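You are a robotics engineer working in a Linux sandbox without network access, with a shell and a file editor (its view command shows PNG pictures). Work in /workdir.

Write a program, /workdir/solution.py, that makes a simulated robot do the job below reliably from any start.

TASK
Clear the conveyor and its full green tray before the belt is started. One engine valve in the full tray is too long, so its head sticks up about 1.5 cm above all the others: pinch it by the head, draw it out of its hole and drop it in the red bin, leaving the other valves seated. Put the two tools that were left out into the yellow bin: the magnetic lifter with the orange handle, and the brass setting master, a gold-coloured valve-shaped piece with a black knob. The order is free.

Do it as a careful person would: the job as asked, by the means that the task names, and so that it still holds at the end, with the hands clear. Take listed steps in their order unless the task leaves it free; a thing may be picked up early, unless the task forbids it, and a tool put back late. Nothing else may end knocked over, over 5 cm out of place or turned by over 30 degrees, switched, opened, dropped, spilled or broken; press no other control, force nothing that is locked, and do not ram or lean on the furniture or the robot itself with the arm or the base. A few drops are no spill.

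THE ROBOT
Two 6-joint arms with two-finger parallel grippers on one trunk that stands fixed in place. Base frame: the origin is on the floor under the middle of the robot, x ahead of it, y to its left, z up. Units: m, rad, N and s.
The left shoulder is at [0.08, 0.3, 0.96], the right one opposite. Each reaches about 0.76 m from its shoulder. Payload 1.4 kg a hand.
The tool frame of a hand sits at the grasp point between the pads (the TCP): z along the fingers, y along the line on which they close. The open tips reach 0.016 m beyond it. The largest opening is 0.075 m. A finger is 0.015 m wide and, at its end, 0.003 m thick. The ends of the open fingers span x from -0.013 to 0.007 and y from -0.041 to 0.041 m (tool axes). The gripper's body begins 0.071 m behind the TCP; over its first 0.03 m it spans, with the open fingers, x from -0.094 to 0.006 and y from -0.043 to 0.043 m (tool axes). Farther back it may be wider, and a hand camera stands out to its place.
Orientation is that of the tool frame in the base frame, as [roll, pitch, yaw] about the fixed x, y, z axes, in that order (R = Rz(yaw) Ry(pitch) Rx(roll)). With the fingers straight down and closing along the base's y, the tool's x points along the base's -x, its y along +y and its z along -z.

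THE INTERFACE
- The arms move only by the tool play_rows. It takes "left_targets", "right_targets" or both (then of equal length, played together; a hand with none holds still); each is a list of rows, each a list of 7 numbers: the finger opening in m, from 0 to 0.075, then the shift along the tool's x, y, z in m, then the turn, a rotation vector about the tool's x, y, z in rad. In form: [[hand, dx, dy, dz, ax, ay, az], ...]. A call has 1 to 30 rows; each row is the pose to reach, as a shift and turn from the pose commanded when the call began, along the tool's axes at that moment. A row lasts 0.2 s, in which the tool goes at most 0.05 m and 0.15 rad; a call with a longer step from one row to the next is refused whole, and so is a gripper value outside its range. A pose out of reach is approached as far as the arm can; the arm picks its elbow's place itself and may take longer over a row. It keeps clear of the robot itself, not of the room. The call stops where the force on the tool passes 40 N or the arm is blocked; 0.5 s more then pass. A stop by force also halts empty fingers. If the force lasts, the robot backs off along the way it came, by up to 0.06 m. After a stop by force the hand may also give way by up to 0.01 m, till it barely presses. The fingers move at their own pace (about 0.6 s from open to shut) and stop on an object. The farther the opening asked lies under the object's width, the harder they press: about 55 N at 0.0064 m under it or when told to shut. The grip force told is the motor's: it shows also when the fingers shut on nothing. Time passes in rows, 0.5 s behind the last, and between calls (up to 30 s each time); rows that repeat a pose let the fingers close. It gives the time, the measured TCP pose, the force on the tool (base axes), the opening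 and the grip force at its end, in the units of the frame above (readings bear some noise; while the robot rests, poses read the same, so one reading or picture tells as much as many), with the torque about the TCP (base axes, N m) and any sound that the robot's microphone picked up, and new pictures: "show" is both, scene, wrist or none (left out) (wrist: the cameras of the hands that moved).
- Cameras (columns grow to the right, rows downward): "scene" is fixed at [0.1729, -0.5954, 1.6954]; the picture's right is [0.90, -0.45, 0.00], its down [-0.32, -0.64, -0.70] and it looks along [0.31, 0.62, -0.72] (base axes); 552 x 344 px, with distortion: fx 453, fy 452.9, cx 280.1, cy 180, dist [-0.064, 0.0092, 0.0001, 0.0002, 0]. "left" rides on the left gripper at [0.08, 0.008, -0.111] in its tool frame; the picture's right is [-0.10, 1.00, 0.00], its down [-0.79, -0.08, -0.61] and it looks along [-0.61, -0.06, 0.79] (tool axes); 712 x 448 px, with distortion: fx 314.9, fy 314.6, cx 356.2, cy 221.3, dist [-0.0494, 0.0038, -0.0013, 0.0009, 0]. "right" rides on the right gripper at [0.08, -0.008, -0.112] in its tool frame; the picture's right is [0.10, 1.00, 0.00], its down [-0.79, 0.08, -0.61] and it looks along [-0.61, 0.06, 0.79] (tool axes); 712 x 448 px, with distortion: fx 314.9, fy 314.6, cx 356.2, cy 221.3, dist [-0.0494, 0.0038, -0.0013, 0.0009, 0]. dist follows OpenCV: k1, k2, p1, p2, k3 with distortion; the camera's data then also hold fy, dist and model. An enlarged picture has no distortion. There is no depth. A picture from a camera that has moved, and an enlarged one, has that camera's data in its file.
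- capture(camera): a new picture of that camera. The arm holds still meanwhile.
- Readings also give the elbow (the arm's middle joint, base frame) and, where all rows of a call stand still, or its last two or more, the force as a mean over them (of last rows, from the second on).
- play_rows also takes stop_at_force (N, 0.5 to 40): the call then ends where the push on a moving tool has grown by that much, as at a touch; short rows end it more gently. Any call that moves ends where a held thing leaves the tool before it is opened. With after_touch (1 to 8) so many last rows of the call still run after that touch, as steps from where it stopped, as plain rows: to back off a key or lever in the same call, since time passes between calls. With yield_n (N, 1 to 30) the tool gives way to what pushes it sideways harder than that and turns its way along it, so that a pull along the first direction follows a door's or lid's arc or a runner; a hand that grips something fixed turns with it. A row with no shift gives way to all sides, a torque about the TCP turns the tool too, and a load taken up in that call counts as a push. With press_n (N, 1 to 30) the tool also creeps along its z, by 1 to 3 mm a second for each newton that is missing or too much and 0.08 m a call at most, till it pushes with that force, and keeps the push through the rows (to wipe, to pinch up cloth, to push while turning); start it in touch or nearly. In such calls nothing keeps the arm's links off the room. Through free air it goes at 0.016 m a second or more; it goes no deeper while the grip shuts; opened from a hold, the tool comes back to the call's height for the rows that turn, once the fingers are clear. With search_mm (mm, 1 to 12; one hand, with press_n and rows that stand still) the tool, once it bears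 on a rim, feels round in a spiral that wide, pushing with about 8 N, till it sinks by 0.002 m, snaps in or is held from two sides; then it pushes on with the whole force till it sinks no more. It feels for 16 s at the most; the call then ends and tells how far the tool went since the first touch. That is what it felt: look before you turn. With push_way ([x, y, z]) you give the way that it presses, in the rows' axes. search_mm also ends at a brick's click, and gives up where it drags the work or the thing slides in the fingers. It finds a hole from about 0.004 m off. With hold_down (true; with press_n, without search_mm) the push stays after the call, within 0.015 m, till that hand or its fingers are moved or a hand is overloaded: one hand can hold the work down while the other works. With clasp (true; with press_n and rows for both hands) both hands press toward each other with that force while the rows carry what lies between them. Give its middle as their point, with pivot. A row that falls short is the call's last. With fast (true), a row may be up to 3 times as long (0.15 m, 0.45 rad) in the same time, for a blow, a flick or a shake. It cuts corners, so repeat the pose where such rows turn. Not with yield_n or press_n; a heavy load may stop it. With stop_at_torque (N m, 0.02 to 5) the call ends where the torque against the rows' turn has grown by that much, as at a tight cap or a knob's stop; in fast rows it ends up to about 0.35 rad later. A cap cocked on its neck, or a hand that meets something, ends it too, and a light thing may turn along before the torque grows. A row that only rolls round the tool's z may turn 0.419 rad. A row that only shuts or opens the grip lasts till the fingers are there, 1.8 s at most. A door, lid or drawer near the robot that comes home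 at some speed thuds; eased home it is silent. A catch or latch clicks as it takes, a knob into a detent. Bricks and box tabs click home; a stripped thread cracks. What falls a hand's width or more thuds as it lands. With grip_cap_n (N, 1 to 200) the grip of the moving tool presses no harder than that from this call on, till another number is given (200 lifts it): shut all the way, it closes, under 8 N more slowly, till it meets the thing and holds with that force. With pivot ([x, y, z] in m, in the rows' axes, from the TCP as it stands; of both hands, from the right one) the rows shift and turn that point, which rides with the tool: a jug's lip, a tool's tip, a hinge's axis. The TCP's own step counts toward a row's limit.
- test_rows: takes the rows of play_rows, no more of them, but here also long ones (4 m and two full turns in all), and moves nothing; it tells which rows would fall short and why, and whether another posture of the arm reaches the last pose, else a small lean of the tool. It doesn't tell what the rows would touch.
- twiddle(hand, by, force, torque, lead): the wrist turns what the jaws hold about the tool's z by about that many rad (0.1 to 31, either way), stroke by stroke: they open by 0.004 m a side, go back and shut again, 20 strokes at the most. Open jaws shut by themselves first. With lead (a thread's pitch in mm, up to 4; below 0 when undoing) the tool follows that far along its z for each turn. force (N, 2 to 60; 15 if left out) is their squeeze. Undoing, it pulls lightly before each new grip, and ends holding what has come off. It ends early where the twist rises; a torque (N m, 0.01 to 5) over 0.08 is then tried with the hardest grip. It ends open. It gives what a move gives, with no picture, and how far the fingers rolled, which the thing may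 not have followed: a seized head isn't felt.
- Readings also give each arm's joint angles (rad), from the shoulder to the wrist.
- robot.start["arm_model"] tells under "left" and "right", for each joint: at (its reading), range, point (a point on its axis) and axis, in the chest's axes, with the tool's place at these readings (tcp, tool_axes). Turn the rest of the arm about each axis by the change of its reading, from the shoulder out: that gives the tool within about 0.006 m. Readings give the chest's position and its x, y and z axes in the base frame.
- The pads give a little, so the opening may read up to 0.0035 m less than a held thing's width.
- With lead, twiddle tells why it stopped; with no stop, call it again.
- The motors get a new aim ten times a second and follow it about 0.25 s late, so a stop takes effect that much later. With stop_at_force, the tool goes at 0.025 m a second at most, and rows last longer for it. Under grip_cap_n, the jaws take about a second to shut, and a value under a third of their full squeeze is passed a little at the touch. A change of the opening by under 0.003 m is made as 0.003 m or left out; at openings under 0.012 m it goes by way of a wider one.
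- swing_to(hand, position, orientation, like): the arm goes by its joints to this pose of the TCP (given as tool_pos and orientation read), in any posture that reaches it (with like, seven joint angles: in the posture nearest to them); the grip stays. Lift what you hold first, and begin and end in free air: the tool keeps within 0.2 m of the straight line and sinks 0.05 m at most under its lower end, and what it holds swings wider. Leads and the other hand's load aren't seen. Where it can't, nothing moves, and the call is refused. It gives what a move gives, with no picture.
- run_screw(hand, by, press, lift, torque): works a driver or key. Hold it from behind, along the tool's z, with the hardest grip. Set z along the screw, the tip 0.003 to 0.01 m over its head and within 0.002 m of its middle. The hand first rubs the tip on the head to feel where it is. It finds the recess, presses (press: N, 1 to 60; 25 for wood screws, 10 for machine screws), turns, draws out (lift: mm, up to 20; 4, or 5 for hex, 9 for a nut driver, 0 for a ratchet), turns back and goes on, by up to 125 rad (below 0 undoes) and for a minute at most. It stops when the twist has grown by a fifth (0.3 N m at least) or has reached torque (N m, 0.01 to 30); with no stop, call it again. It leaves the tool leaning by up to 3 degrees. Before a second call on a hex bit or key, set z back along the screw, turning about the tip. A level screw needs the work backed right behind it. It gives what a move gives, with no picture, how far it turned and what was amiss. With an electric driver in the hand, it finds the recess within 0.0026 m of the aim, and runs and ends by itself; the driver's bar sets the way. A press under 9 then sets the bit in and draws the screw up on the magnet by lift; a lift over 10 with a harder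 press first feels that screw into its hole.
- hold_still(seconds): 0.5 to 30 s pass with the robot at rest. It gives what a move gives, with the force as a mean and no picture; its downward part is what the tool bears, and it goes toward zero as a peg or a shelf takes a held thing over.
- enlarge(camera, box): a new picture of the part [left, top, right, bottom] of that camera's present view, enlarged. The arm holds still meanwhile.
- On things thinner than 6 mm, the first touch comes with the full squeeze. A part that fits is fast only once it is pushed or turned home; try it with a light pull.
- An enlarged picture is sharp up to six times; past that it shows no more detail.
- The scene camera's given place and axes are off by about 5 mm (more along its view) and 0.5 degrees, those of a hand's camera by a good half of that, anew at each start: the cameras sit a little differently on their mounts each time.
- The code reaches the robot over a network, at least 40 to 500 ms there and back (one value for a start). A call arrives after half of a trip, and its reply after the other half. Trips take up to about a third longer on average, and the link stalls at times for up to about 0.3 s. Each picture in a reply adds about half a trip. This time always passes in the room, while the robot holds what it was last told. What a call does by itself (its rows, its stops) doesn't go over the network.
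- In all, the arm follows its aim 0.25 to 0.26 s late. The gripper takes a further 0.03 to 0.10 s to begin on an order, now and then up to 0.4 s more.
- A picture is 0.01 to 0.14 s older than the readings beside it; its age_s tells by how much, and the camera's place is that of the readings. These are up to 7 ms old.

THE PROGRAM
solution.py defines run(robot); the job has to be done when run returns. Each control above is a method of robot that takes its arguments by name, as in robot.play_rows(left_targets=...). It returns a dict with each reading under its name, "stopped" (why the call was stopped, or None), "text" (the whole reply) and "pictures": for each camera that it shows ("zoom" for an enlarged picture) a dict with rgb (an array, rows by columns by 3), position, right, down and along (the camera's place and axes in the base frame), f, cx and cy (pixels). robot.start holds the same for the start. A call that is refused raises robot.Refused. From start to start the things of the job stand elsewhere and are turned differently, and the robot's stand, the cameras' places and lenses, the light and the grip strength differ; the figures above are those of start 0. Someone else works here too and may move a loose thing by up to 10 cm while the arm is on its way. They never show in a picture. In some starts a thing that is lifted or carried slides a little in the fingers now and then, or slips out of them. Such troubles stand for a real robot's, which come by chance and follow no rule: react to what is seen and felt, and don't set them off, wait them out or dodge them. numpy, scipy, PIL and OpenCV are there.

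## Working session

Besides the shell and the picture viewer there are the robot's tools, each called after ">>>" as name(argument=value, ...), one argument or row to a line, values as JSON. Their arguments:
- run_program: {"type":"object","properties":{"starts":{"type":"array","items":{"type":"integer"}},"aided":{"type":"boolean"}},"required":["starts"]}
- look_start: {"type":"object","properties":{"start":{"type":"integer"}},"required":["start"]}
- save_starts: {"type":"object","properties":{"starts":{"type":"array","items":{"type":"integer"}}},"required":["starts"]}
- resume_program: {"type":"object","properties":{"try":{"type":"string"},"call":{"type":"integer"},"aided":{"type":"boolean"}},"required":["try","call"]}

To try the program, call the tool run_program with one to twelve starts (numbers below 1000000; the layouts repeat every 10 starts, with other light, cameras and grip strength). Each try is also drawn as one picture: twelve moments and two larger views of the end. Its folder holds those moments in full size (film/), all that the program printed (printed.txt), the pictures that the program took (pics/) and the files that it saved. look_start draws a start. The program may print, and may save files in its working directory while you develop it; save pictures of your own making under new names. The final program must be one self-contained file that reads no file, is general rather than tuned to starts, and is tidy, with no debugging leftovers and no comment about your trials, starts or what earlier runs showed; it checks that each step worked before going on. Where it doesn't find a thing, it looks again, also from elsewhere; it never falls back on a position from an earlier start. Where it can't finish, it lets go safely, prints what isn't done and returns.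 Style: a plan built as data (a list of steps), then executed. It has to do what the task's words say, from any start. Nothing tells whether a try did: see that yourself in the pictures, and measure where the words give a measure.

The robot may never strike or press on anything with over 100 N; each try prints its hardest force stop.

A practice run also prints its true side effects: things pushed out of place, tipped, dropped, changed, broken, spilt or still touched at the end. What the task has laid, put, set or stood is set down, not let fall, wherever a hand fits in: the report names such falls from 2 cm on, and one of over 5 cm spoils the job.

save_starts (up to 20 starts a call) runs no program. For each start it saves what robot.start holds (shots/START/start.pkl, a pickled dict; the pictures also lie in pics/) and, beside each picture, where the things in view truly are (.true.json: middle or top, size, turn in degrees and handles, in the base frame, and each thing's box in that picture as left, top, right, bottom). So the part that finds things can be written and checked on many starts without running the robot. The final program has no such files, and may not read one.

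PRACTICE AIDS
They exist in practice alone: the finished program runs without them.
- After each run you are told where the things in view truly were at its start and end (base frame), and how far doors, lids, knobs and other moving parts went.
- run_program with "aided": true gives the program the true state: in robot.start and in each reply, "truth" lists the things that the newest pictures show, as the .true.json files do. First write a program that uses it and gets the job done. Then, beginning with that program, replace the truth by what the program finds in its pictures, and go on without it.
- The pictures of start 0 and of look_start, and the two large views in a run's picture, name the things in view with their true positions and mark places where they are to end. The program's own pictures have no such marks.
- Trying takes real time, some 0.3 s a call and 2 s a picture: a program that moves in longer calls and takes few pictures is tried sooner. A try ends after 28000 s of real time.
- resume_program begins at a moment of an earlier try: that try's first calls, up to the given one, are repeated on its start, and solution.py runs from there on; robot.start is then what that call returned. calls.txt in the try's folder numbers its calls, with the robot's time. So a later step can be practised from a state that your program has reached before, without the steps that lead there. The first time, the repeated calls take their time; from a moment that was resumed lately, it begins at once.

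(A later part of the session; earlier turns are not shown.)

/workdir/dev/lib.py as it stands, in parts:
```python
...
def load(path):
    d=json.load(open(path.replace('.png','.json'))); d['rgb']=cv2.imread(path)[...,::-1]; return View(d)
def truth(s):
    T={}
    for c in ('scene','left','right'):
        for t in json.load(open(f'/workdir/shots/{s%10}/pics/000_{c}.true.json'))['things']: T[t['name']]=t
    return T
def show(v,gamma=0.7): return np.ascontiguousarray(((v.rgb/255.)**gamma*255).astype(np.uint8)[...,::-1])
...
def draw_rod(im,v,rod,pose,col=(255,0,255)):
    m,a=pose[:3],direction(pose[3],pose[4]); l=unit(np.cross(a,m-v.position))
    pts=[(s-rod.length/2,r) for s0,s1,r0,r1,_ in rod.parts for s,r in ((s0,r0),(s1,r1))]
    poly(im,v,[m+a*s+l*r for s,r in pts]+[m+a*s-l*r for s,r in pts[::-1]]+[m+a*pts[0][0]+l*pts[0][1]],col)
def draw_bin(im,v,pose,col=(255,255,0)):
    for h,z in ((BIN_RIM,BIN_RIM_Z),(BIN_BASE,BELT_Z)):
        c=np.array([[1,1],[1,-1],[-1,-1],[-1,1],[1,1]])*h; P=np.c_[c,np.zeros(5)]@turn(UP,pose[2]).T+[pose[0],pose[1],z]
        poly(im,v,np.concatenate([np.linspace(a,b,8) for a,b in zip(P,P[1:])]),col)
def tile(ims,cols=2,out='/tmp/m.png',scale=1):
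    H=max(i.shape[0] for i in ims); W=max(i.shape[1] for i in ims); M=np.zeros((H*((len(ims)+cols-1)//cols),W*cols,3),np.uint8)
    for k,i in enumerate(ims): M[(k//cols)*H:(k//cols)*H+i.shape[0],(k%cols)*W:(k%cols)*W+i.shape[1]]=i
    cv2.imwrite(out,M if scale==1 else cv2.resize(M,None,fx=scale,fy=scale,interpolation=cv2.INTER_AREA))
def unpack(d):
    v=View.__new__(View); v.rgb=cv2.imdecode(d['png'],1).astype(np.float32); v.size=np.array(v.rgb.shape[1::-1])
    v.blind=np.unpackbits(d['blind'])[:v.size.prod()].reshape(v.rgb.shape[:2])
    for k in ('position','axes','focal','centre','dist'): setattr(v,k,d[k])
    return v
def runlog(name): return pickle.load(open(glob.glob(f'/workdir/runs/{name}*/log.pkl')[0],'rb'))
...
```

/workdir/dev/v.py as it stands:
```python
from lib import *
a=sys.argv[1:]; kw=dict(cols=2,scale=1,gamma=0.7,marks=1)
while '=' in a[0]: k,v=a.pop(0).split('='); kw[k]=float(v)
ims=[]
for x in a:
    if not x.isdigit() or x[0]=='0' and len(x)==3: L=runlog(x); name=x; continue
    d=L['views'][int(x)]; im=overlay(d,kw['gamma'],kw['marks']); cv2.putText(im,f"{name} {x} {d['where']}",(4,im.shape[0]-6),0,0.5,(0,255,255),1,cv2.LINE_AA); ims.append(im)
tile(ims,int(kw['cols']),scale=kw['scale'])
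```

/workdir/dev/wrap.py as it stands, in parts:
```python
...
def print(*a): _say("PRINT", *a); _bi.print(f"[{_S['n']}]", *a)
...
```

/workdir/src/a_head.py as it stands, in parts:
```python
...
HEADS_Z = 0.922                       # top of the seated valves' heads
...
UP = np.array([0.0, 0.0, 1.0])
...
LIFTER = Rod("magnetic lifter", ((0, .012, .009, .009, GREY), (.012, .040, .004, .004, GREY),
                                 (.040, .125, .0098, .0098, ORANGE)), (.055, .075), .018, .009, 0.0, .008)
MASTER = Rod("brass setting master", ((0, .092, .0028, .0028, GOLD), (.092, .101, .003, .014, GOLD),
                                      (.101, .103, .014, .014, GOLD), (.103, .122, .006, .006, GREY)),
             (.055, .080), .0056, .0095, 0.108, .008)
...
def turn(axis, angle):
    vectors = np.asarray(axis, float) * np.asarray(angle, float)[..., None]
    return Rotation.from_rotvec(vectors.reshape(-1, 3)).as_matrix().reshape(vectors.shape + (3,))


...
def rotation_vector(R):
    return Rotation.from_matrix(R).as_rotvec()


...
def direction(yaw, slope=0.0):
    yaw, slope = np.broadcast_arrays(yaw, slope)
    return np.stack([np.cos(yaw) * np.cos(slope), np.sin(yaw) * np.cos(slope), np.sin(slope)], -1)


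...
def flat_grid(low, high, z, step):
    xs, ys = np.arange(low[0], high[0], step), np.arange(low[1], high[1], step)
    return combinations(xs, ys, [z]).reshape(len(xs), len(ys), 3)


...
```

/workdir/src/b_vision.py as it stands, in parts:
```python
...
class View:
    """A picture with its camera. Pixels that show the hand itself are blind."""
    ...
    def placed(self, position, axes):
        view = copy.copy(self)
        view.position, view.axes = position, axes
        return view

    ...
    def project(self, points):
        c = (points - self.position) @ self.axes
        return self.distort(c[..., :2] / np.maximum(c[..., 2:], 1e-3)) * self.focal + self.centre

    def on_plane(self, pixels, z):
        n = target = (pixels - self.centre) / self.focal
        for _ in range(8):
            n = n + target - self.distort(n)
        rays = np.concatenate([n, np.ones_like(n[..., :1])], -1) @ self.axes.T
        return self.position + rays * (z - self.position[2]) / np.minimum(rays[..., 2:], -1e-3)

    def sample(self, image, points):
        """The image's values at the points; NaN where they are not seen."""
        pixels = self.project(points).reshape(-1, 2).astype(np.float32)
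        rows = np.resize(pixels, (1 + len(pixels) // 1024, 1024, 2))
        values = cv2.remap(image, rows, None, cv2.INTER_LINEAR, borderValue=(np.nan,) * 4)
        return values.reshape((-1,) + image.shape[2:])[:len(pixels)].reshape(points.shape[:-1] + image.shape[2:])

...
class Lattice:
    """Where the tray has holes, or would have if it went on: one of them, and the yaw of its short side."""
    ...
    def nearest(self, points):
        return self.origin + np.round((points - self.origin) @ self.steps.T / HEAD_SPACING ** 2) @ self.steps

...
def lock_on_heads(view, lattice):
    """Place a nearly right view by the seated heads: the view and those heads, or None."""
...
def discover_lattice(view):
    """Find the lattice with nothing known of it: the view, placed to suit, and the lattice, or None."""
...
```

```bash
cd /workdir/dev; cat > c.py <<'E'
from lib import *
L=runlog(sys.argv[1]); lo,hi=int(sys.argv[2]),int(sys.argv[3]); prev={}
for n,w,h,k,o in L['calls']:
    p=np.array(o[h+'_tool_pos']); R=Rotation.from_euler('xyz',o[h+'_orientation']).as_matrix(); rows=np.array(k[h+'_targets'])
    if h in prev and lo<=n<=hi:
        p0,R0=prev[h]; print(n,len(rows),'cmd',(R0@rows[-1,1:4]*1000).round(1),np.degrees(R0@rows[-1,4:]).round(1),'moved',((p-p0)*1000).round(1),np.degrees(rotation_vector(R@R0.T)).round(1),'q',np.array(o[h+'_joint angles'])[[0,1,3,4,5,6]],'F',o[h+'_contact_force'],o[h+'_opening'])
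    prev[h]=p,R
E
python3 c.py 008 12 57; python3 v.py 008 5 6 8 9 10 11
```

```text
12 19 cmd [ -2.4  59.6 -52.9] [-19.9 -13.2  99.6] moved [ -3.8  59.9 -44.6] [-20.4 -13.6  98.8] q [0.237 0.89  0.705 1.466 1.719 0.082] F [-7.8, 2.1, -2.6] 0.0479
13 18 cmd [ 73.2  53.8 -39.6] [-14.   -4.2  96.7] moved [ 73.9  53.3 -39.9] [-14.1  -4.2  96.6] q [-0.024  1.075  0.529  1.473  1.569  1.524] F [-14.0, -0.7, -2.0] 0.0479
14 1 cmd [0. 0. 0.] [0. 0. 0.] moved [0.1 0.  0.2] [0. 0. 0.] q [-0.024  1.075  0.525  1.475  1.569  1.524] F [-8.1, -0.1, -3.0] 0.0479
15 6 cmd [  9.    7.7 -42.1] [0.1 1.  0.7] moved [  8.8   6.7 -40.5] [-0.3  0.9  0.9] q [-0.038  1.148  0.546  1.398  1.566  1.525] F [-10.3, -0.4, -0.1] 0.0479
16 1 cmd [0. 0. 0.] [0. 0. 0.] moved [0.1 0.5 0.2] [0. 0. 0.] q [-0.04   1.148  0.546  1.398  1.566  1.525] F [-4.3, -0.2, 0.0] 0.0479
17 4 cmd [  6.8   0.8 -25.3] [ 0.3  0.1 -0.1] moved [  5.5   1.  -24.3] [0.1 0.3 0.1] q [-0.04   1.203  0.534  1.36   1.566  1.524] F [-8.9, -0.9, 0.1] 0.0479
18 1 cmd [ 1.4  0.6 -1.1] [ 0.3 -0.2 -0.1] moved [ 2.5  0.5 -5.7] [ 0.3 -0.3 -0.1] q [-0.04   1.213  0.536  1.342  1.571  1.524] F [-1.8, -0.3, -0.6] 0.0479
19 1 cmd [-1.1 -0.3  4.6] [-0.   0.1 -0.1] moved [-2.5 -0.6  1.1] [-0.1  0.5  0. ] q [-0.038  1.211  0.534  1.354  1.571  1.524] F [-11.9, -0.8, -0.7] 0.0479
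20 1 cmd [1.1 0.8 3.2] [-0.  -0.3  0. ] moved [ 3.7  0.8 11.2] [ 0.1 -1.1 -0. ] q [-0.04   1.208  0.499  1.374  1.571  1.524] F [-7.2, -0.4, 0.6] 0.0479
21 1 cmd [-2.2 -0.4 -7.3] [-0.1  0.7 -0.1] moved [ -4.3   0.1 -13.5] [-0.   1.7  0. ] q [-0.04   1.227  0.513  1.368  1.571  1.524] F [4.6, -0.1, 0.3] 0.0479
22 1 cmd [ 1.8 -0.2  5.9] [ 0.  -0.8 -0.1] moved [-0.4 -0.1 -3.2] [-0.1  0.  -0. ] q [-0.042  1.22   0.538  1.351  1.569  1.524] F [9.5, 0.3, -0.8] 0.0479
23 2 cmd [ 2.4 -0.9  8.7] [ 0.1 -0.9 -0.2] moved [ 4.7  0.5 13.9] [ 0.2 -1.8  0.1] q [-0.04   1.201  0.524  1.354  1.573  1.524] F [-2.2, 0.2, -0.4] 0.0479
24 1 cmd [-2.4 -0.7 -4.5] [-0.2  0.8 -0.1] moved [-2.4 -0.8 -1. ] [ 0.   0.7 -0.1] q [-0.04   1.199  0.527  1.361  1.573  1.524] F [0.5, 0.5, 1.2] 0.0479
25 1 cmd [0. 0. 0.] [0. 0. 0.] moved [ 0.  -0.3  0.1] [ 0.  -0.  -0.1] q [-0.038  1.199  0.527  1.361  1.573  1.524] F [-0.8, 0.3, -0.3] 0.0479
26 1 cmd [-0.1 -5.1 -4.6] [-0.1  0.3 -1.7] moved [ 0.7 -1.8 -0.1] [ 0.1 -0.  -1.1] q [-0.035  1.223  0.478  1.386  1.573  1.508] F [-10.3, 0.2, -0.8] 0.0479
27 1 cmd [-0.9 -3.6 -4.9] [-0.2  0.3 -0.6] moved [-2.1 -4.6 -6.8] [-0.3  0.7 -0.8] q [-0.028  1.234  0.487  1.379  1.569  1.501] F [-12.4, 0.5, 0.3] 0.0479
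28 1 cmd [1.2 0.8 2.8] [ 0.1 -0.4  0.2] moved [ 0.8 -0.2 -1.1] [-0.  -0.2 -0. ] q [-0.028  1.234  0.49   1.374  1.567  1.501] F [-10.8, 0.3, -0.6] 0.0479
29 1 cmd [0.7 1.2 3.4] [ 0.2 -0.3  0.2] moved [0.6 0.4 1.2] [-0.  -0.2  0.1] q [-0.028  1.232  0.492  1.372  1.567  1.501] F [-8.0, 0.5, 0.5] 0.0479
30 1 cmd [0.4 1.2 2.9] [ 0.2 -0.2  0.2] moved [1.6 1.4 7.1] [ 0.3 -0.6 -0. ] q [-0.03   1.229  0.468  1.386  1.573  1.501] F [-4.7, -0.4, 0.2] 0.0479
31 1 cmd [-1.9 -1.  -4.5] [-0.2  0.6  0. ] moved [ -5.5   0.7 -14. ] [-0.1  1.7  0.1] q [-0.031  1.232  0.517  1.365  1.571  1.501] F [-4.3, 0.9, -0.8] 0.0479
32 2 cmd [ 4.1 -1.   9.5] [-0.  -1.2 -0. ] moved [ 7.  -0.8 19.3] [ 0.1 -2.2 -0.1] q [-0.03   1.225  0.456  1.393  1.573  1.501] F [-11.0, 0.4, -1.1] 0.0479
33 2 cmd [-3.2 -1.  -9.6] [-0.2  1.1  0. ] moved [-2.8 -1.7 -8.8] [-0.1  1.1 -0.1] q [-0.028  1.234  0.471  1.388  1.569  1.503] F [-9.6, -0.1, -0.4] 0.0479
34 3 cmd [0. 0. 0.] [0. 0. 0.] moved [ 0.3 -0.2 -3.1] [-0.1 -0.1 -0. ] q [-0.028  1.227  0.499  1.365  1.569  1.503] F [7.8, 1.5, 0.7] 0.0198
35 4 cmd [-12.5  -0.3  57. ] [ 0.  -0.8  0. ] moved [-10.2   0.8  50.8] [ 0.  -0.6  0.1] q [-0.03   1.143  0.461  1.475  1.569  1.503] F [11.9, 0.9, -0.5] 0.0198
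36 1 cmd [0. 0. 0.] [0. 0. 0.] moved [-0.9 -1.  -1.1] [0.  0.3 0. ] q [-0.028  1.143  0.468  1.477  1.569  1.503] F [5.6, 0.3, 0.2] 0.0198
37 10 cmd [   7.3 -187.8   43. ] [ -2.5 -14.1 -12.6] moved [   2.7 -187.5   46.4] [ -2.4 -13.2 -12.7] q [0.321 1.047 0.503 1.3   1.583 1.627] F [-9.4, 2.7, -2.4] 0.0198
38 1 cmd [0. 0. 0.] [0. 0. 0.] moved [0.3 0.2 0.4] [ 0.  -0.1  0.1] q [0.321 1.047 0.503 1.3   1.583 1.628] F [-4.4, 1.2, -1.7] 0.0198
39 3 cmd [  9.3  -1.4 -13.7] [-0.2 -0.9 -0.1] moved [10.9 -3.4 -5.8] [-0.5 -1.7 -0. ] q [0.321 1.075 0.482 1.26  1.585 1.627] F [-8.9, 3.1, -2.0] 0.0198
40 2 cmd [-1.8  1.9 -7.9] [ 0.3  1.  -0.1] moved [ -2.6   1.8 -12.4] [0.5 1.3 0.1] q [0.319 1.079 0.518 1.248 1.585 1.628] F [-9.0, 2.6, -3.1] 0.0198
41 1 cmd [ 1.1 -0.3  4.9] [-0.2 -0.6 -0.2] moved [ 0.6 -0.3  2.8] [-0.2 -0.2 -0.4] q [0.318 1.079 0.508 1.25  1.581 1.62 ] F [-2.0, 0.4, -0.5] 0.0194
42 7 cmd [ 20.4  -6.5 -68.9] [-0.  -0.2  0.2] moved [ 22.4  -7.3 -60.1] [-0.2 -0.9  0. ] q [0.319 1.22  0.476 1.126 1.585 1.621] F [1.0, -1.1, 0.9] 0.0194
43 2 cmd [-1.7  0.7 -8.8] [0.1 0.7 0.2] moved [ -1.5   0.8 -14.1] [ 0.2  0.6 -0. ] q [0.318 1.223 0.522 1.089 1.583 1.621] F [8.7, -3.5, 0.9] 0.0194
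44 1 cmd [-0.5  0.   5.1] [-0.   0.   0.1] moved [-0.9  0.5  5.5] [-0.1  0.3  0.2] q [0.318 1.222 0.504 1.112 1.581 1.625] F [-7.4, 2.8, -1.6] 0.0194
45 1 cmd [0. 0. 0.] [0. 0. 0.] moved [0.  0.  0.2] [-0.  -0.1  0. ] q [0.318 1.222 0.504 1.112 1.581 1.625] F [-6.6, 2.5, -1.9] 0.0194
46 3 cmd [0. 0. 0.] [0. 0. 0.] moved [ 0.2 -0.9 -1.1] [ 0.   0.  -0.1] q [0.319 1.225 0.501 1.11  1.583 1.623] F [4.6, -2.3, 0.5] 0.0334
47 6 cmd [-23.4   7.8  79.9] [-0. -0.  0.] moved [-23.7   8.2  72.8] [0.2 0.7 0.3] q [0.318 1.068 0.511 1.267 1.581 1.628] F [11.9, -3.2, 2.4] 0.0334
48 1 cmd [0. 0. 0.] [0. 0. 0.] moved [-0.1  0.  -0.2] [0. 0. 0.] q [0.318 1.07  0.511 1.267 1.581 1.628] F [5.7, -2.6, 0.6] 0.0334
49 9 cmd [-65.7 167.8  71.5] [-15.6  16.1  24.2] moved [-63.4 168.6  72.4] [-15.9  15.6  23.9] q [-0.084  0.698  0.932  1.447  1.288  1.702] F [3.3, 1.0, 1.0] 0.0334
50 1 cmd [0. 0. 0.] [0. 0. 0.] moved [0. 0. 0.] [0. 0. 0.] q [-0.084  0.698  0.932  1.447  1.288  1.7  ] F [4.5, -0.3, 0.9] 0.0334
51 3 cmd [0. 0. 0.] [0. 0. 0.] moved [-0.1  0.   0.3] [0. 0. 0.] q [-0.086  0.696  0.932  1.447  1.288  1.702] F [2.8, -0.1, 0.1] 0.0334
52 18 cmd [-79.3 -21.8 -52.8] [ 11.2 -18.5 -93.4] moved [-80.8 -22.1 -50.3] [ 10.7 -18.2 -92.6] q [0.094 0.593 1.23  1.271 1.414 0.216] F [-1.8, 0.7, -1.0] 0.0334
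53 18 cmd [  0.9   3.7 -41.3] [  8.8  -9.2 -95.9] moved [  1.5   4.  -41.9] [  8.9  -9.3 -95.9] q [ 0.274  0.49   1.546  1.061  1.552 -1.288] F [4.6, -0.5, 1.3] 0.0334
54 1 cmd [0. 0. 0.] [0. 0. 0.] moved [-0.1  0.   0. ] [0. 0. 0.] q [ 0.274  0.49   1.546  1.061  1.552 -1.288] F [3.9, -0.6, 0.9] 0.0334
55 6 cmd [ 15.8  -1.1 -40.4] [ 0.1  0.1 -0.4] moved [ 17.3  -3.3 -31.8] [-0.2 -1.1 -0.4] q [ 0.271  0.571  1.552  0.956  1.553 -1.299] F [-2.7, 0.1, 1.2] 0.0334
56 2 cmd [-1.2  2.1 -8.5] [0.3 1.2 0.1] moved [-1.5  1.4 -9.3] [ 0.3  1.1 -0.3] q [ 0.269  0.592  1.557  0.948  1.553 -1.306] F [-1.0, -0.3, 1.2] 0.0334
57 1 cmd [0. 0. 0.] [0. 0. 0.] moved [0. 0. 0.] [0. 0. 0.] q [ 0.269  0.592  1.557  0.948  1.553 -1.306] F [-1.4, -0.6, 1.6] 0.0334
```

View /tmp/m.png

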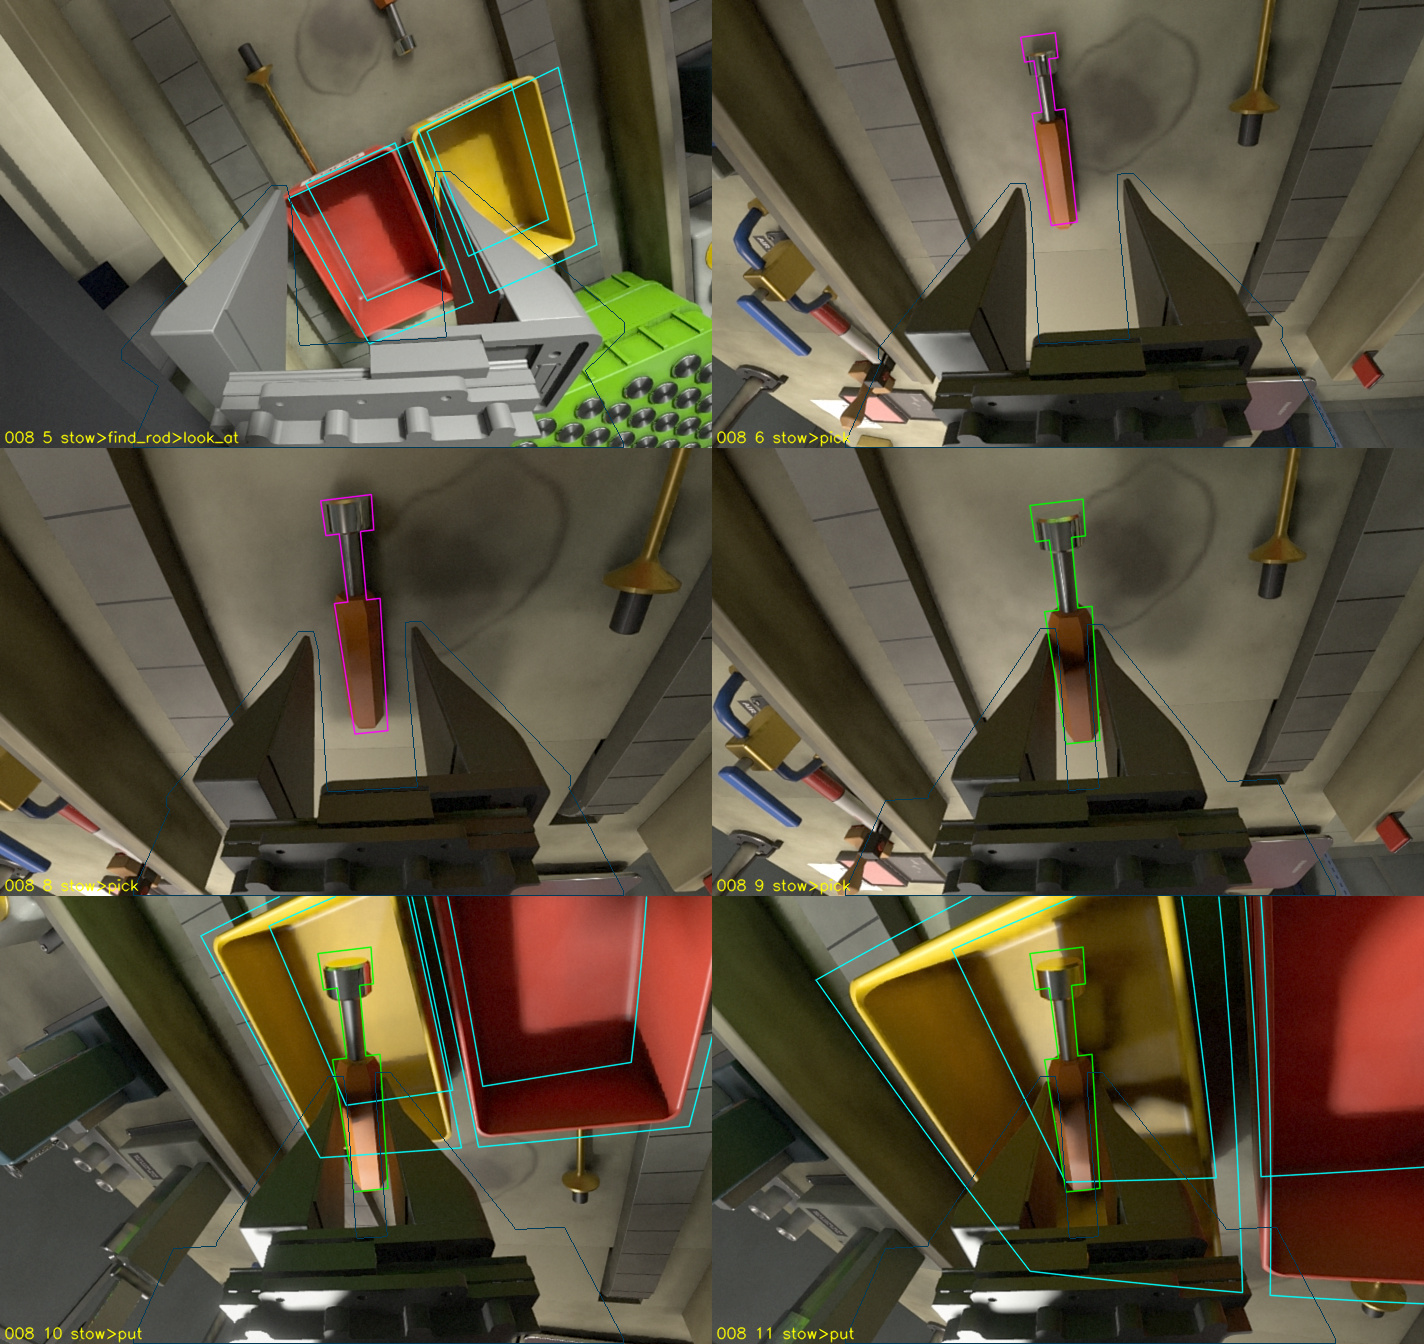

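```bash
cd /workdir/dev; python3 v.py 008 12 13 14 15 19 21
```

```text
(no output)
```

View /tmp/m.png

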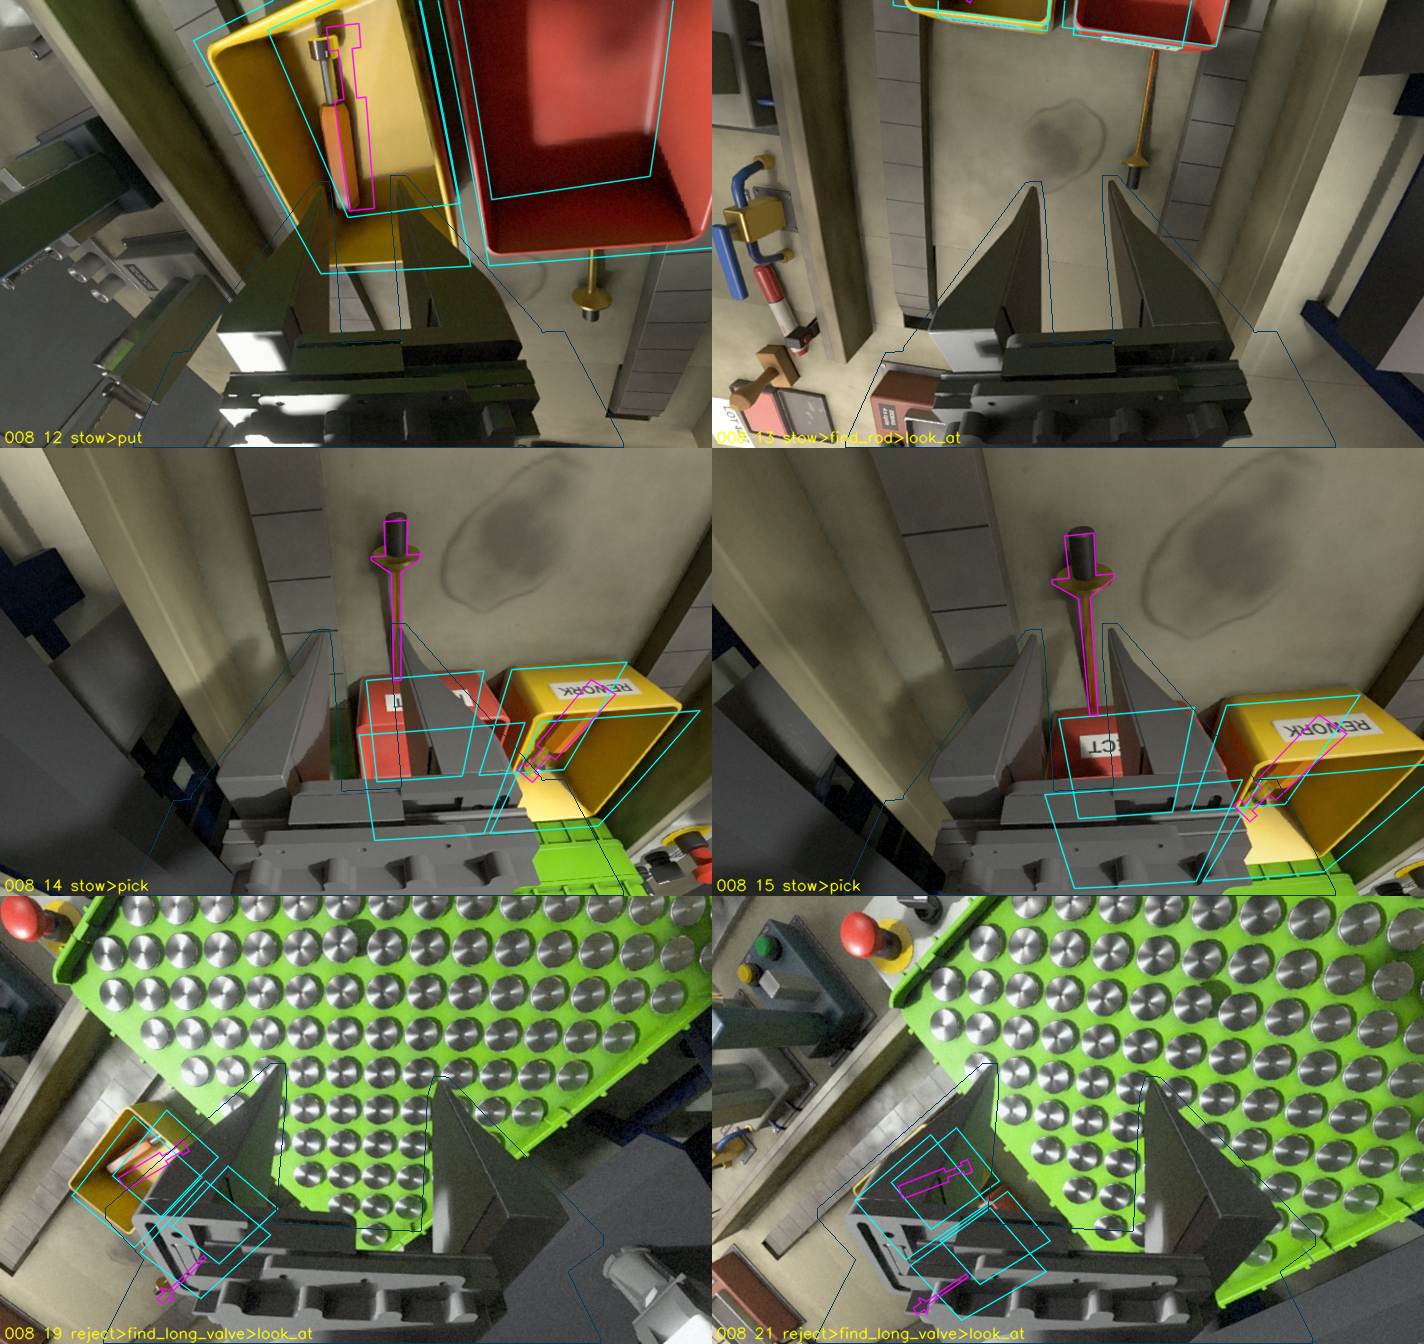

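```bash
cd /workdir/dev; cat > t12.py <<'E'
from lib import *
L=runlog('008'); d=L['views'][1]; v=unpack(d['view']); off=np.array([0.5275-0.547,-0.3393+0.347]); print(v.size,v.focal)
K=3; im=cv2.resize(show(v),None,fx=K,fy=K,interpolation=cv2.INTER_CUBIC); w=v.placed(v.position,v.axes); w.focal=v.focal*K; w.centre=(v.centre+0.5)*K-0.5
R=turn(UP,0.0045)[:2,:2]
f=lambda c: np.array([0.5275,-0.3393])+R@(np.array(c[:2])-[0.547,-0.347])
for n in ('reject bin','rework bin'): draw_bin(im,w,np.r_[f(d['truth'][n]['centre']),np.pi/2+0.0045]); print(f(d['truth'][n]['centre']))
draw_rod(im,w,LIFTER,np.r_[f(d['truth']['magnetic lifter']['centre']),0.814,np.pi/2,0]); draw_rod(im,w,MASTER,np.r_[f(d['truth']['brass setting master']['centre']),0.814,np.pi/2,0.108])
print(im.shape); cv2.imwrite('/tmp/m.png',im[:,:1300])
E
python3 t12.py
```

```text
[552 347] [807.2 807.2]
[0.467 0.086]
[0.587 0.088]
(1041, 1656, 3)
```

View /tmp/m.png

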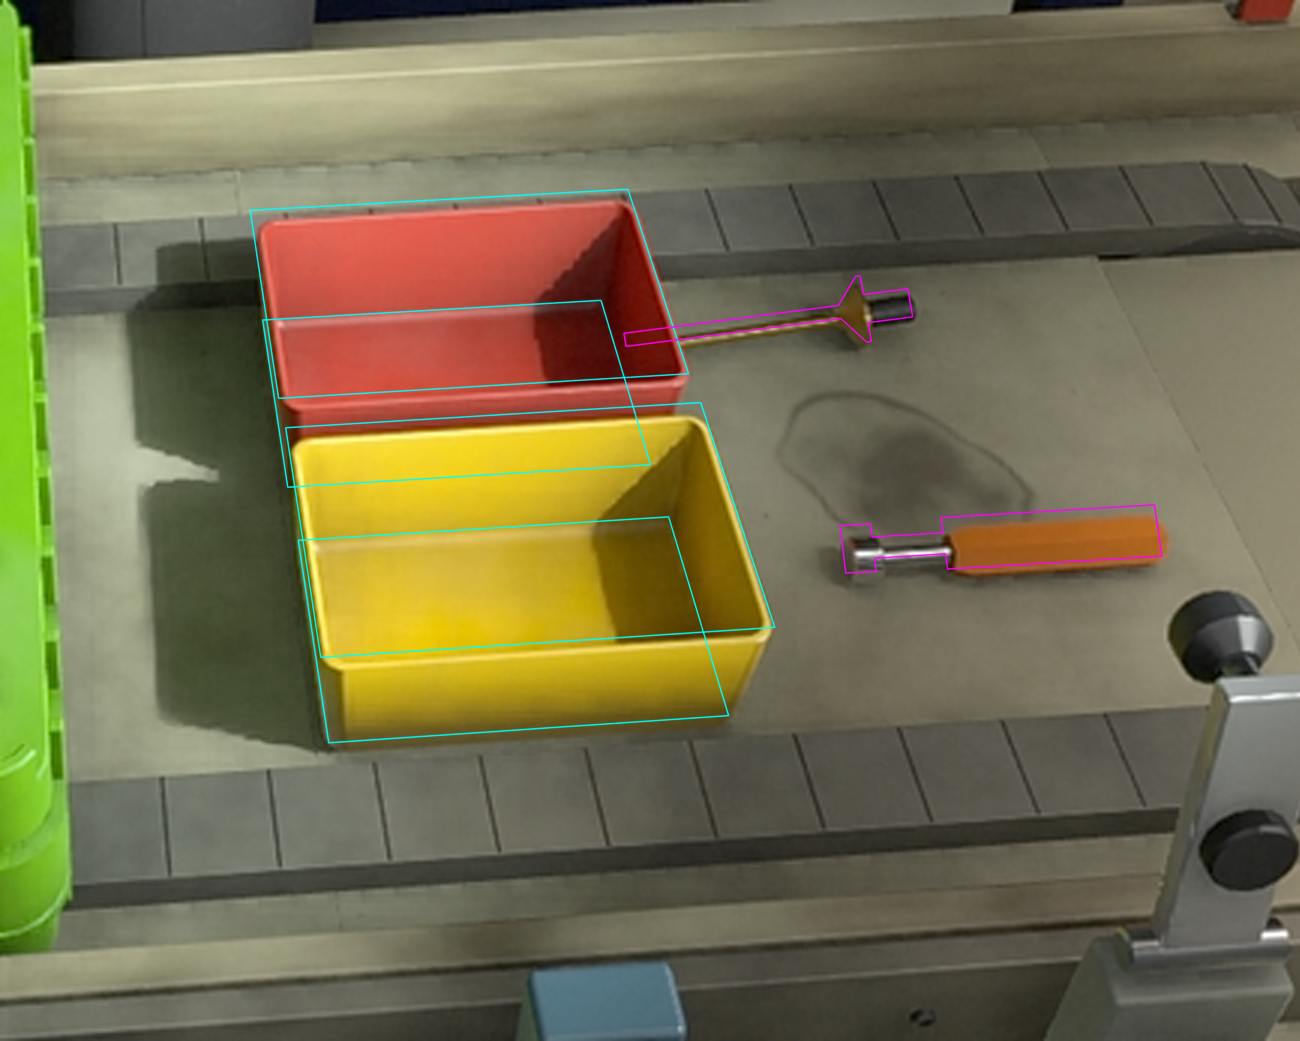

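```bash
cd /workdir/dev; cat > t13.py <<'E'
from lib import *
cal=pickle.load(open('cal.pkl','rb')) if 0 else None
ims=[]
LOG=pickle.load(open('../runs/006_start8/log.pkl','rb')); T=truth(8)
for k in (15,2):
    tag,n,p,R,r=LOG[k]; v=View(r['pictures'][n]); w,lat=discover_lattice(v); w,heads=lock_on_heads(w,lat)
    S=turn(UP,-lat.yaw); true=Lattice(np.array([0.582,-0.288,HEADS_Z]),0.0)
    pos=S@(w.position-lat.origin); o=true.nearest(v.position-pos); w=w.placed(o+pos,S@w.axes); print(w.position-v.position,len(heads))
    K=3
    im=cv2.resize(show(w),None,fx=K,fy=K,interpolation=cv2.INTER_CUBIC); 
    for dz,col in ((0,(255,255,0)),(0.008,(255,0,255))):
        u=w.placed(w.position+dz*UP,w.axes); u.focal=v.focal*K; u.centre=(v.centre+0.5)*K-0.5
        for b in ('reject bin','rework bin'): draw_bin(im,u,np.r_[T[b]['centre'][:2],np.pi/2],col)
    ims.append(im[:750,1250:])
tile(ims)
E
python3 t13.py; python3 - <<'E'
import json
for s in (0,3,8):
  for c in ('scene','right'):
    d=json.load(open(f'/workdir/shots/{s}/pics/000_{c}.true.json')); 
    print(s,c,[(t['centre'],t['size'],t['foot_top_z'],t.get('box')) for t in d['things'] if t['name']=='engine valve'][:2], [k for k in d if k!='things'])
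E
```

```text
[-0.003 -0.005 -0.003] 36
[-0.009 -0.004 -0.006] 96
0 scene [([0.372, -0.453, 0.882], [0.028, 0.028, 0.096], [0.834, 0.93], None), ([0.372, -0.5, 0.882], [0.028, 0.028, 0.096], [0.834, 0.93], None)] ['time_s']
0 right [([0.372, -0.453, 0.882], [0.028, 0.028, 0.096], [0.834, 0.93], [335, 248, 364, 264]), ([0.372, -0.5, 0.882], [0.028, 0.028, 0.096], [0.834, 0.93], [286, 246, 316, 262])] ['time_s']
3 scene [([0.372, -0.447, 0.882], [0.028, 0.028, 0.096], [0.834, 0.93], [48, 281, 62, 294]), ([0.372, -0.4, 0.882], [0.028, 0.028, 0.096], [0.834, 0.93], [70, 270, 85, 282])] ['time_s']
3 right [([0.372, -0.447, 0.882], [0.028, 0.028, 0.096], [0.834, 0.93], [327, 248, 357, 267]), ([0.372, -0.4, 0.882], [0.028, 0.028, 0.096], [0.834, 0.93], [378, 251, 408, 269])] ['time_s']
8 scene [([0.372, -0.453, 0.882], [0.028, 0.028, 0.096], [0.834, 0.93], [87, 179, 100, 188]), ([0.372, -0.5, 0.882], [0.028, 0.028, 0.096], [0.834, 0.93], [67, 181, 80, 189])] ['time_s']
8 right [([0.372, -0.453, 0.882], [0.028, 0.028, 0.096], [0.834, 0.93], [340, 251, 368, 268]), ([0.372, -0.5, 0.882], [0.028, 0.028, 0.096], [0.834, 0.93], [292, 244, 321, 261])] ['time_s']
```

View /tmp/m.png

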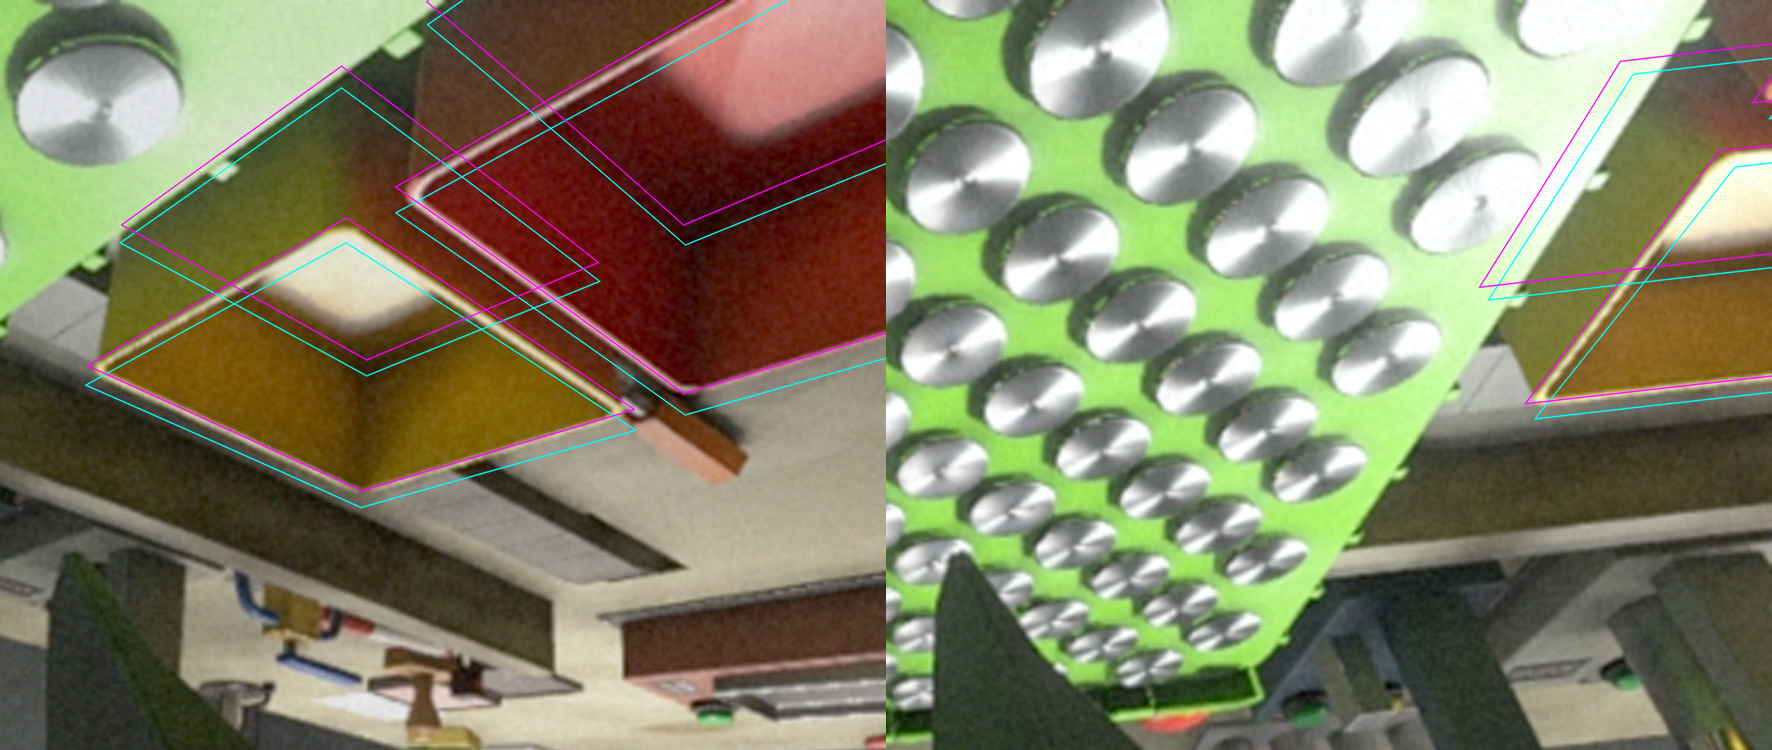

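```bash
cd /workdir/dev; cat > t14.py <<'E'
from lib import *
L=runlog('008'); ims=[]
for i in (2,3,4,16,17,18,19,20,21,22,23,24):
    d=L['views'][i]; v=unpack(d['view']); c=L['views'][-1]['cell']; lat=Lattice(c['origin'],c['yaw'])
    if i<19: continue
    w,heads=lock_on_heads(v,lat); hole=lat.nearest(np.array([0.563,-0.280,HEADS_Z]))
    g=flat_grid(hole[:2]-0.045,hole[:2]+0.045,HEADS_Z,0.0002); im=np.nan_to_num(w.sample(w.rgb,g)); im=np.ascontiguousarray(((im/255)**0.7*255).astype(np.uint8)[...,::-1])
    for dz,col in ((0,(255,255,0)),(0.007,(0,255,255)),(0.014,(255,0,255))):
        P=w.on_plane(w.project(hole+dz*UP+0.014*direction(np.linspace(0,6.3,50))),HEADS_Z); cv2.polylines(im,[((P[:,1::-1]-hole[1::-1]+0.045)/0.0002*16).astype(np.int32)],False,col,1,cv2.LINE_AA,4)
    print(i,w.position-hole); ims.append(im)
tile(ims,3)
E
python3 t14.py
```

```text
19 [-0.058  0.021  0.273]
20 [-0.054 -0.148  0.265]
21 [0.018 0.052 0.258]
22 [ 0.01  -0.155  0.252]
23 [-0.157  0.058  0.269]
24 [-0.166 -0.181  0.27 ]
```

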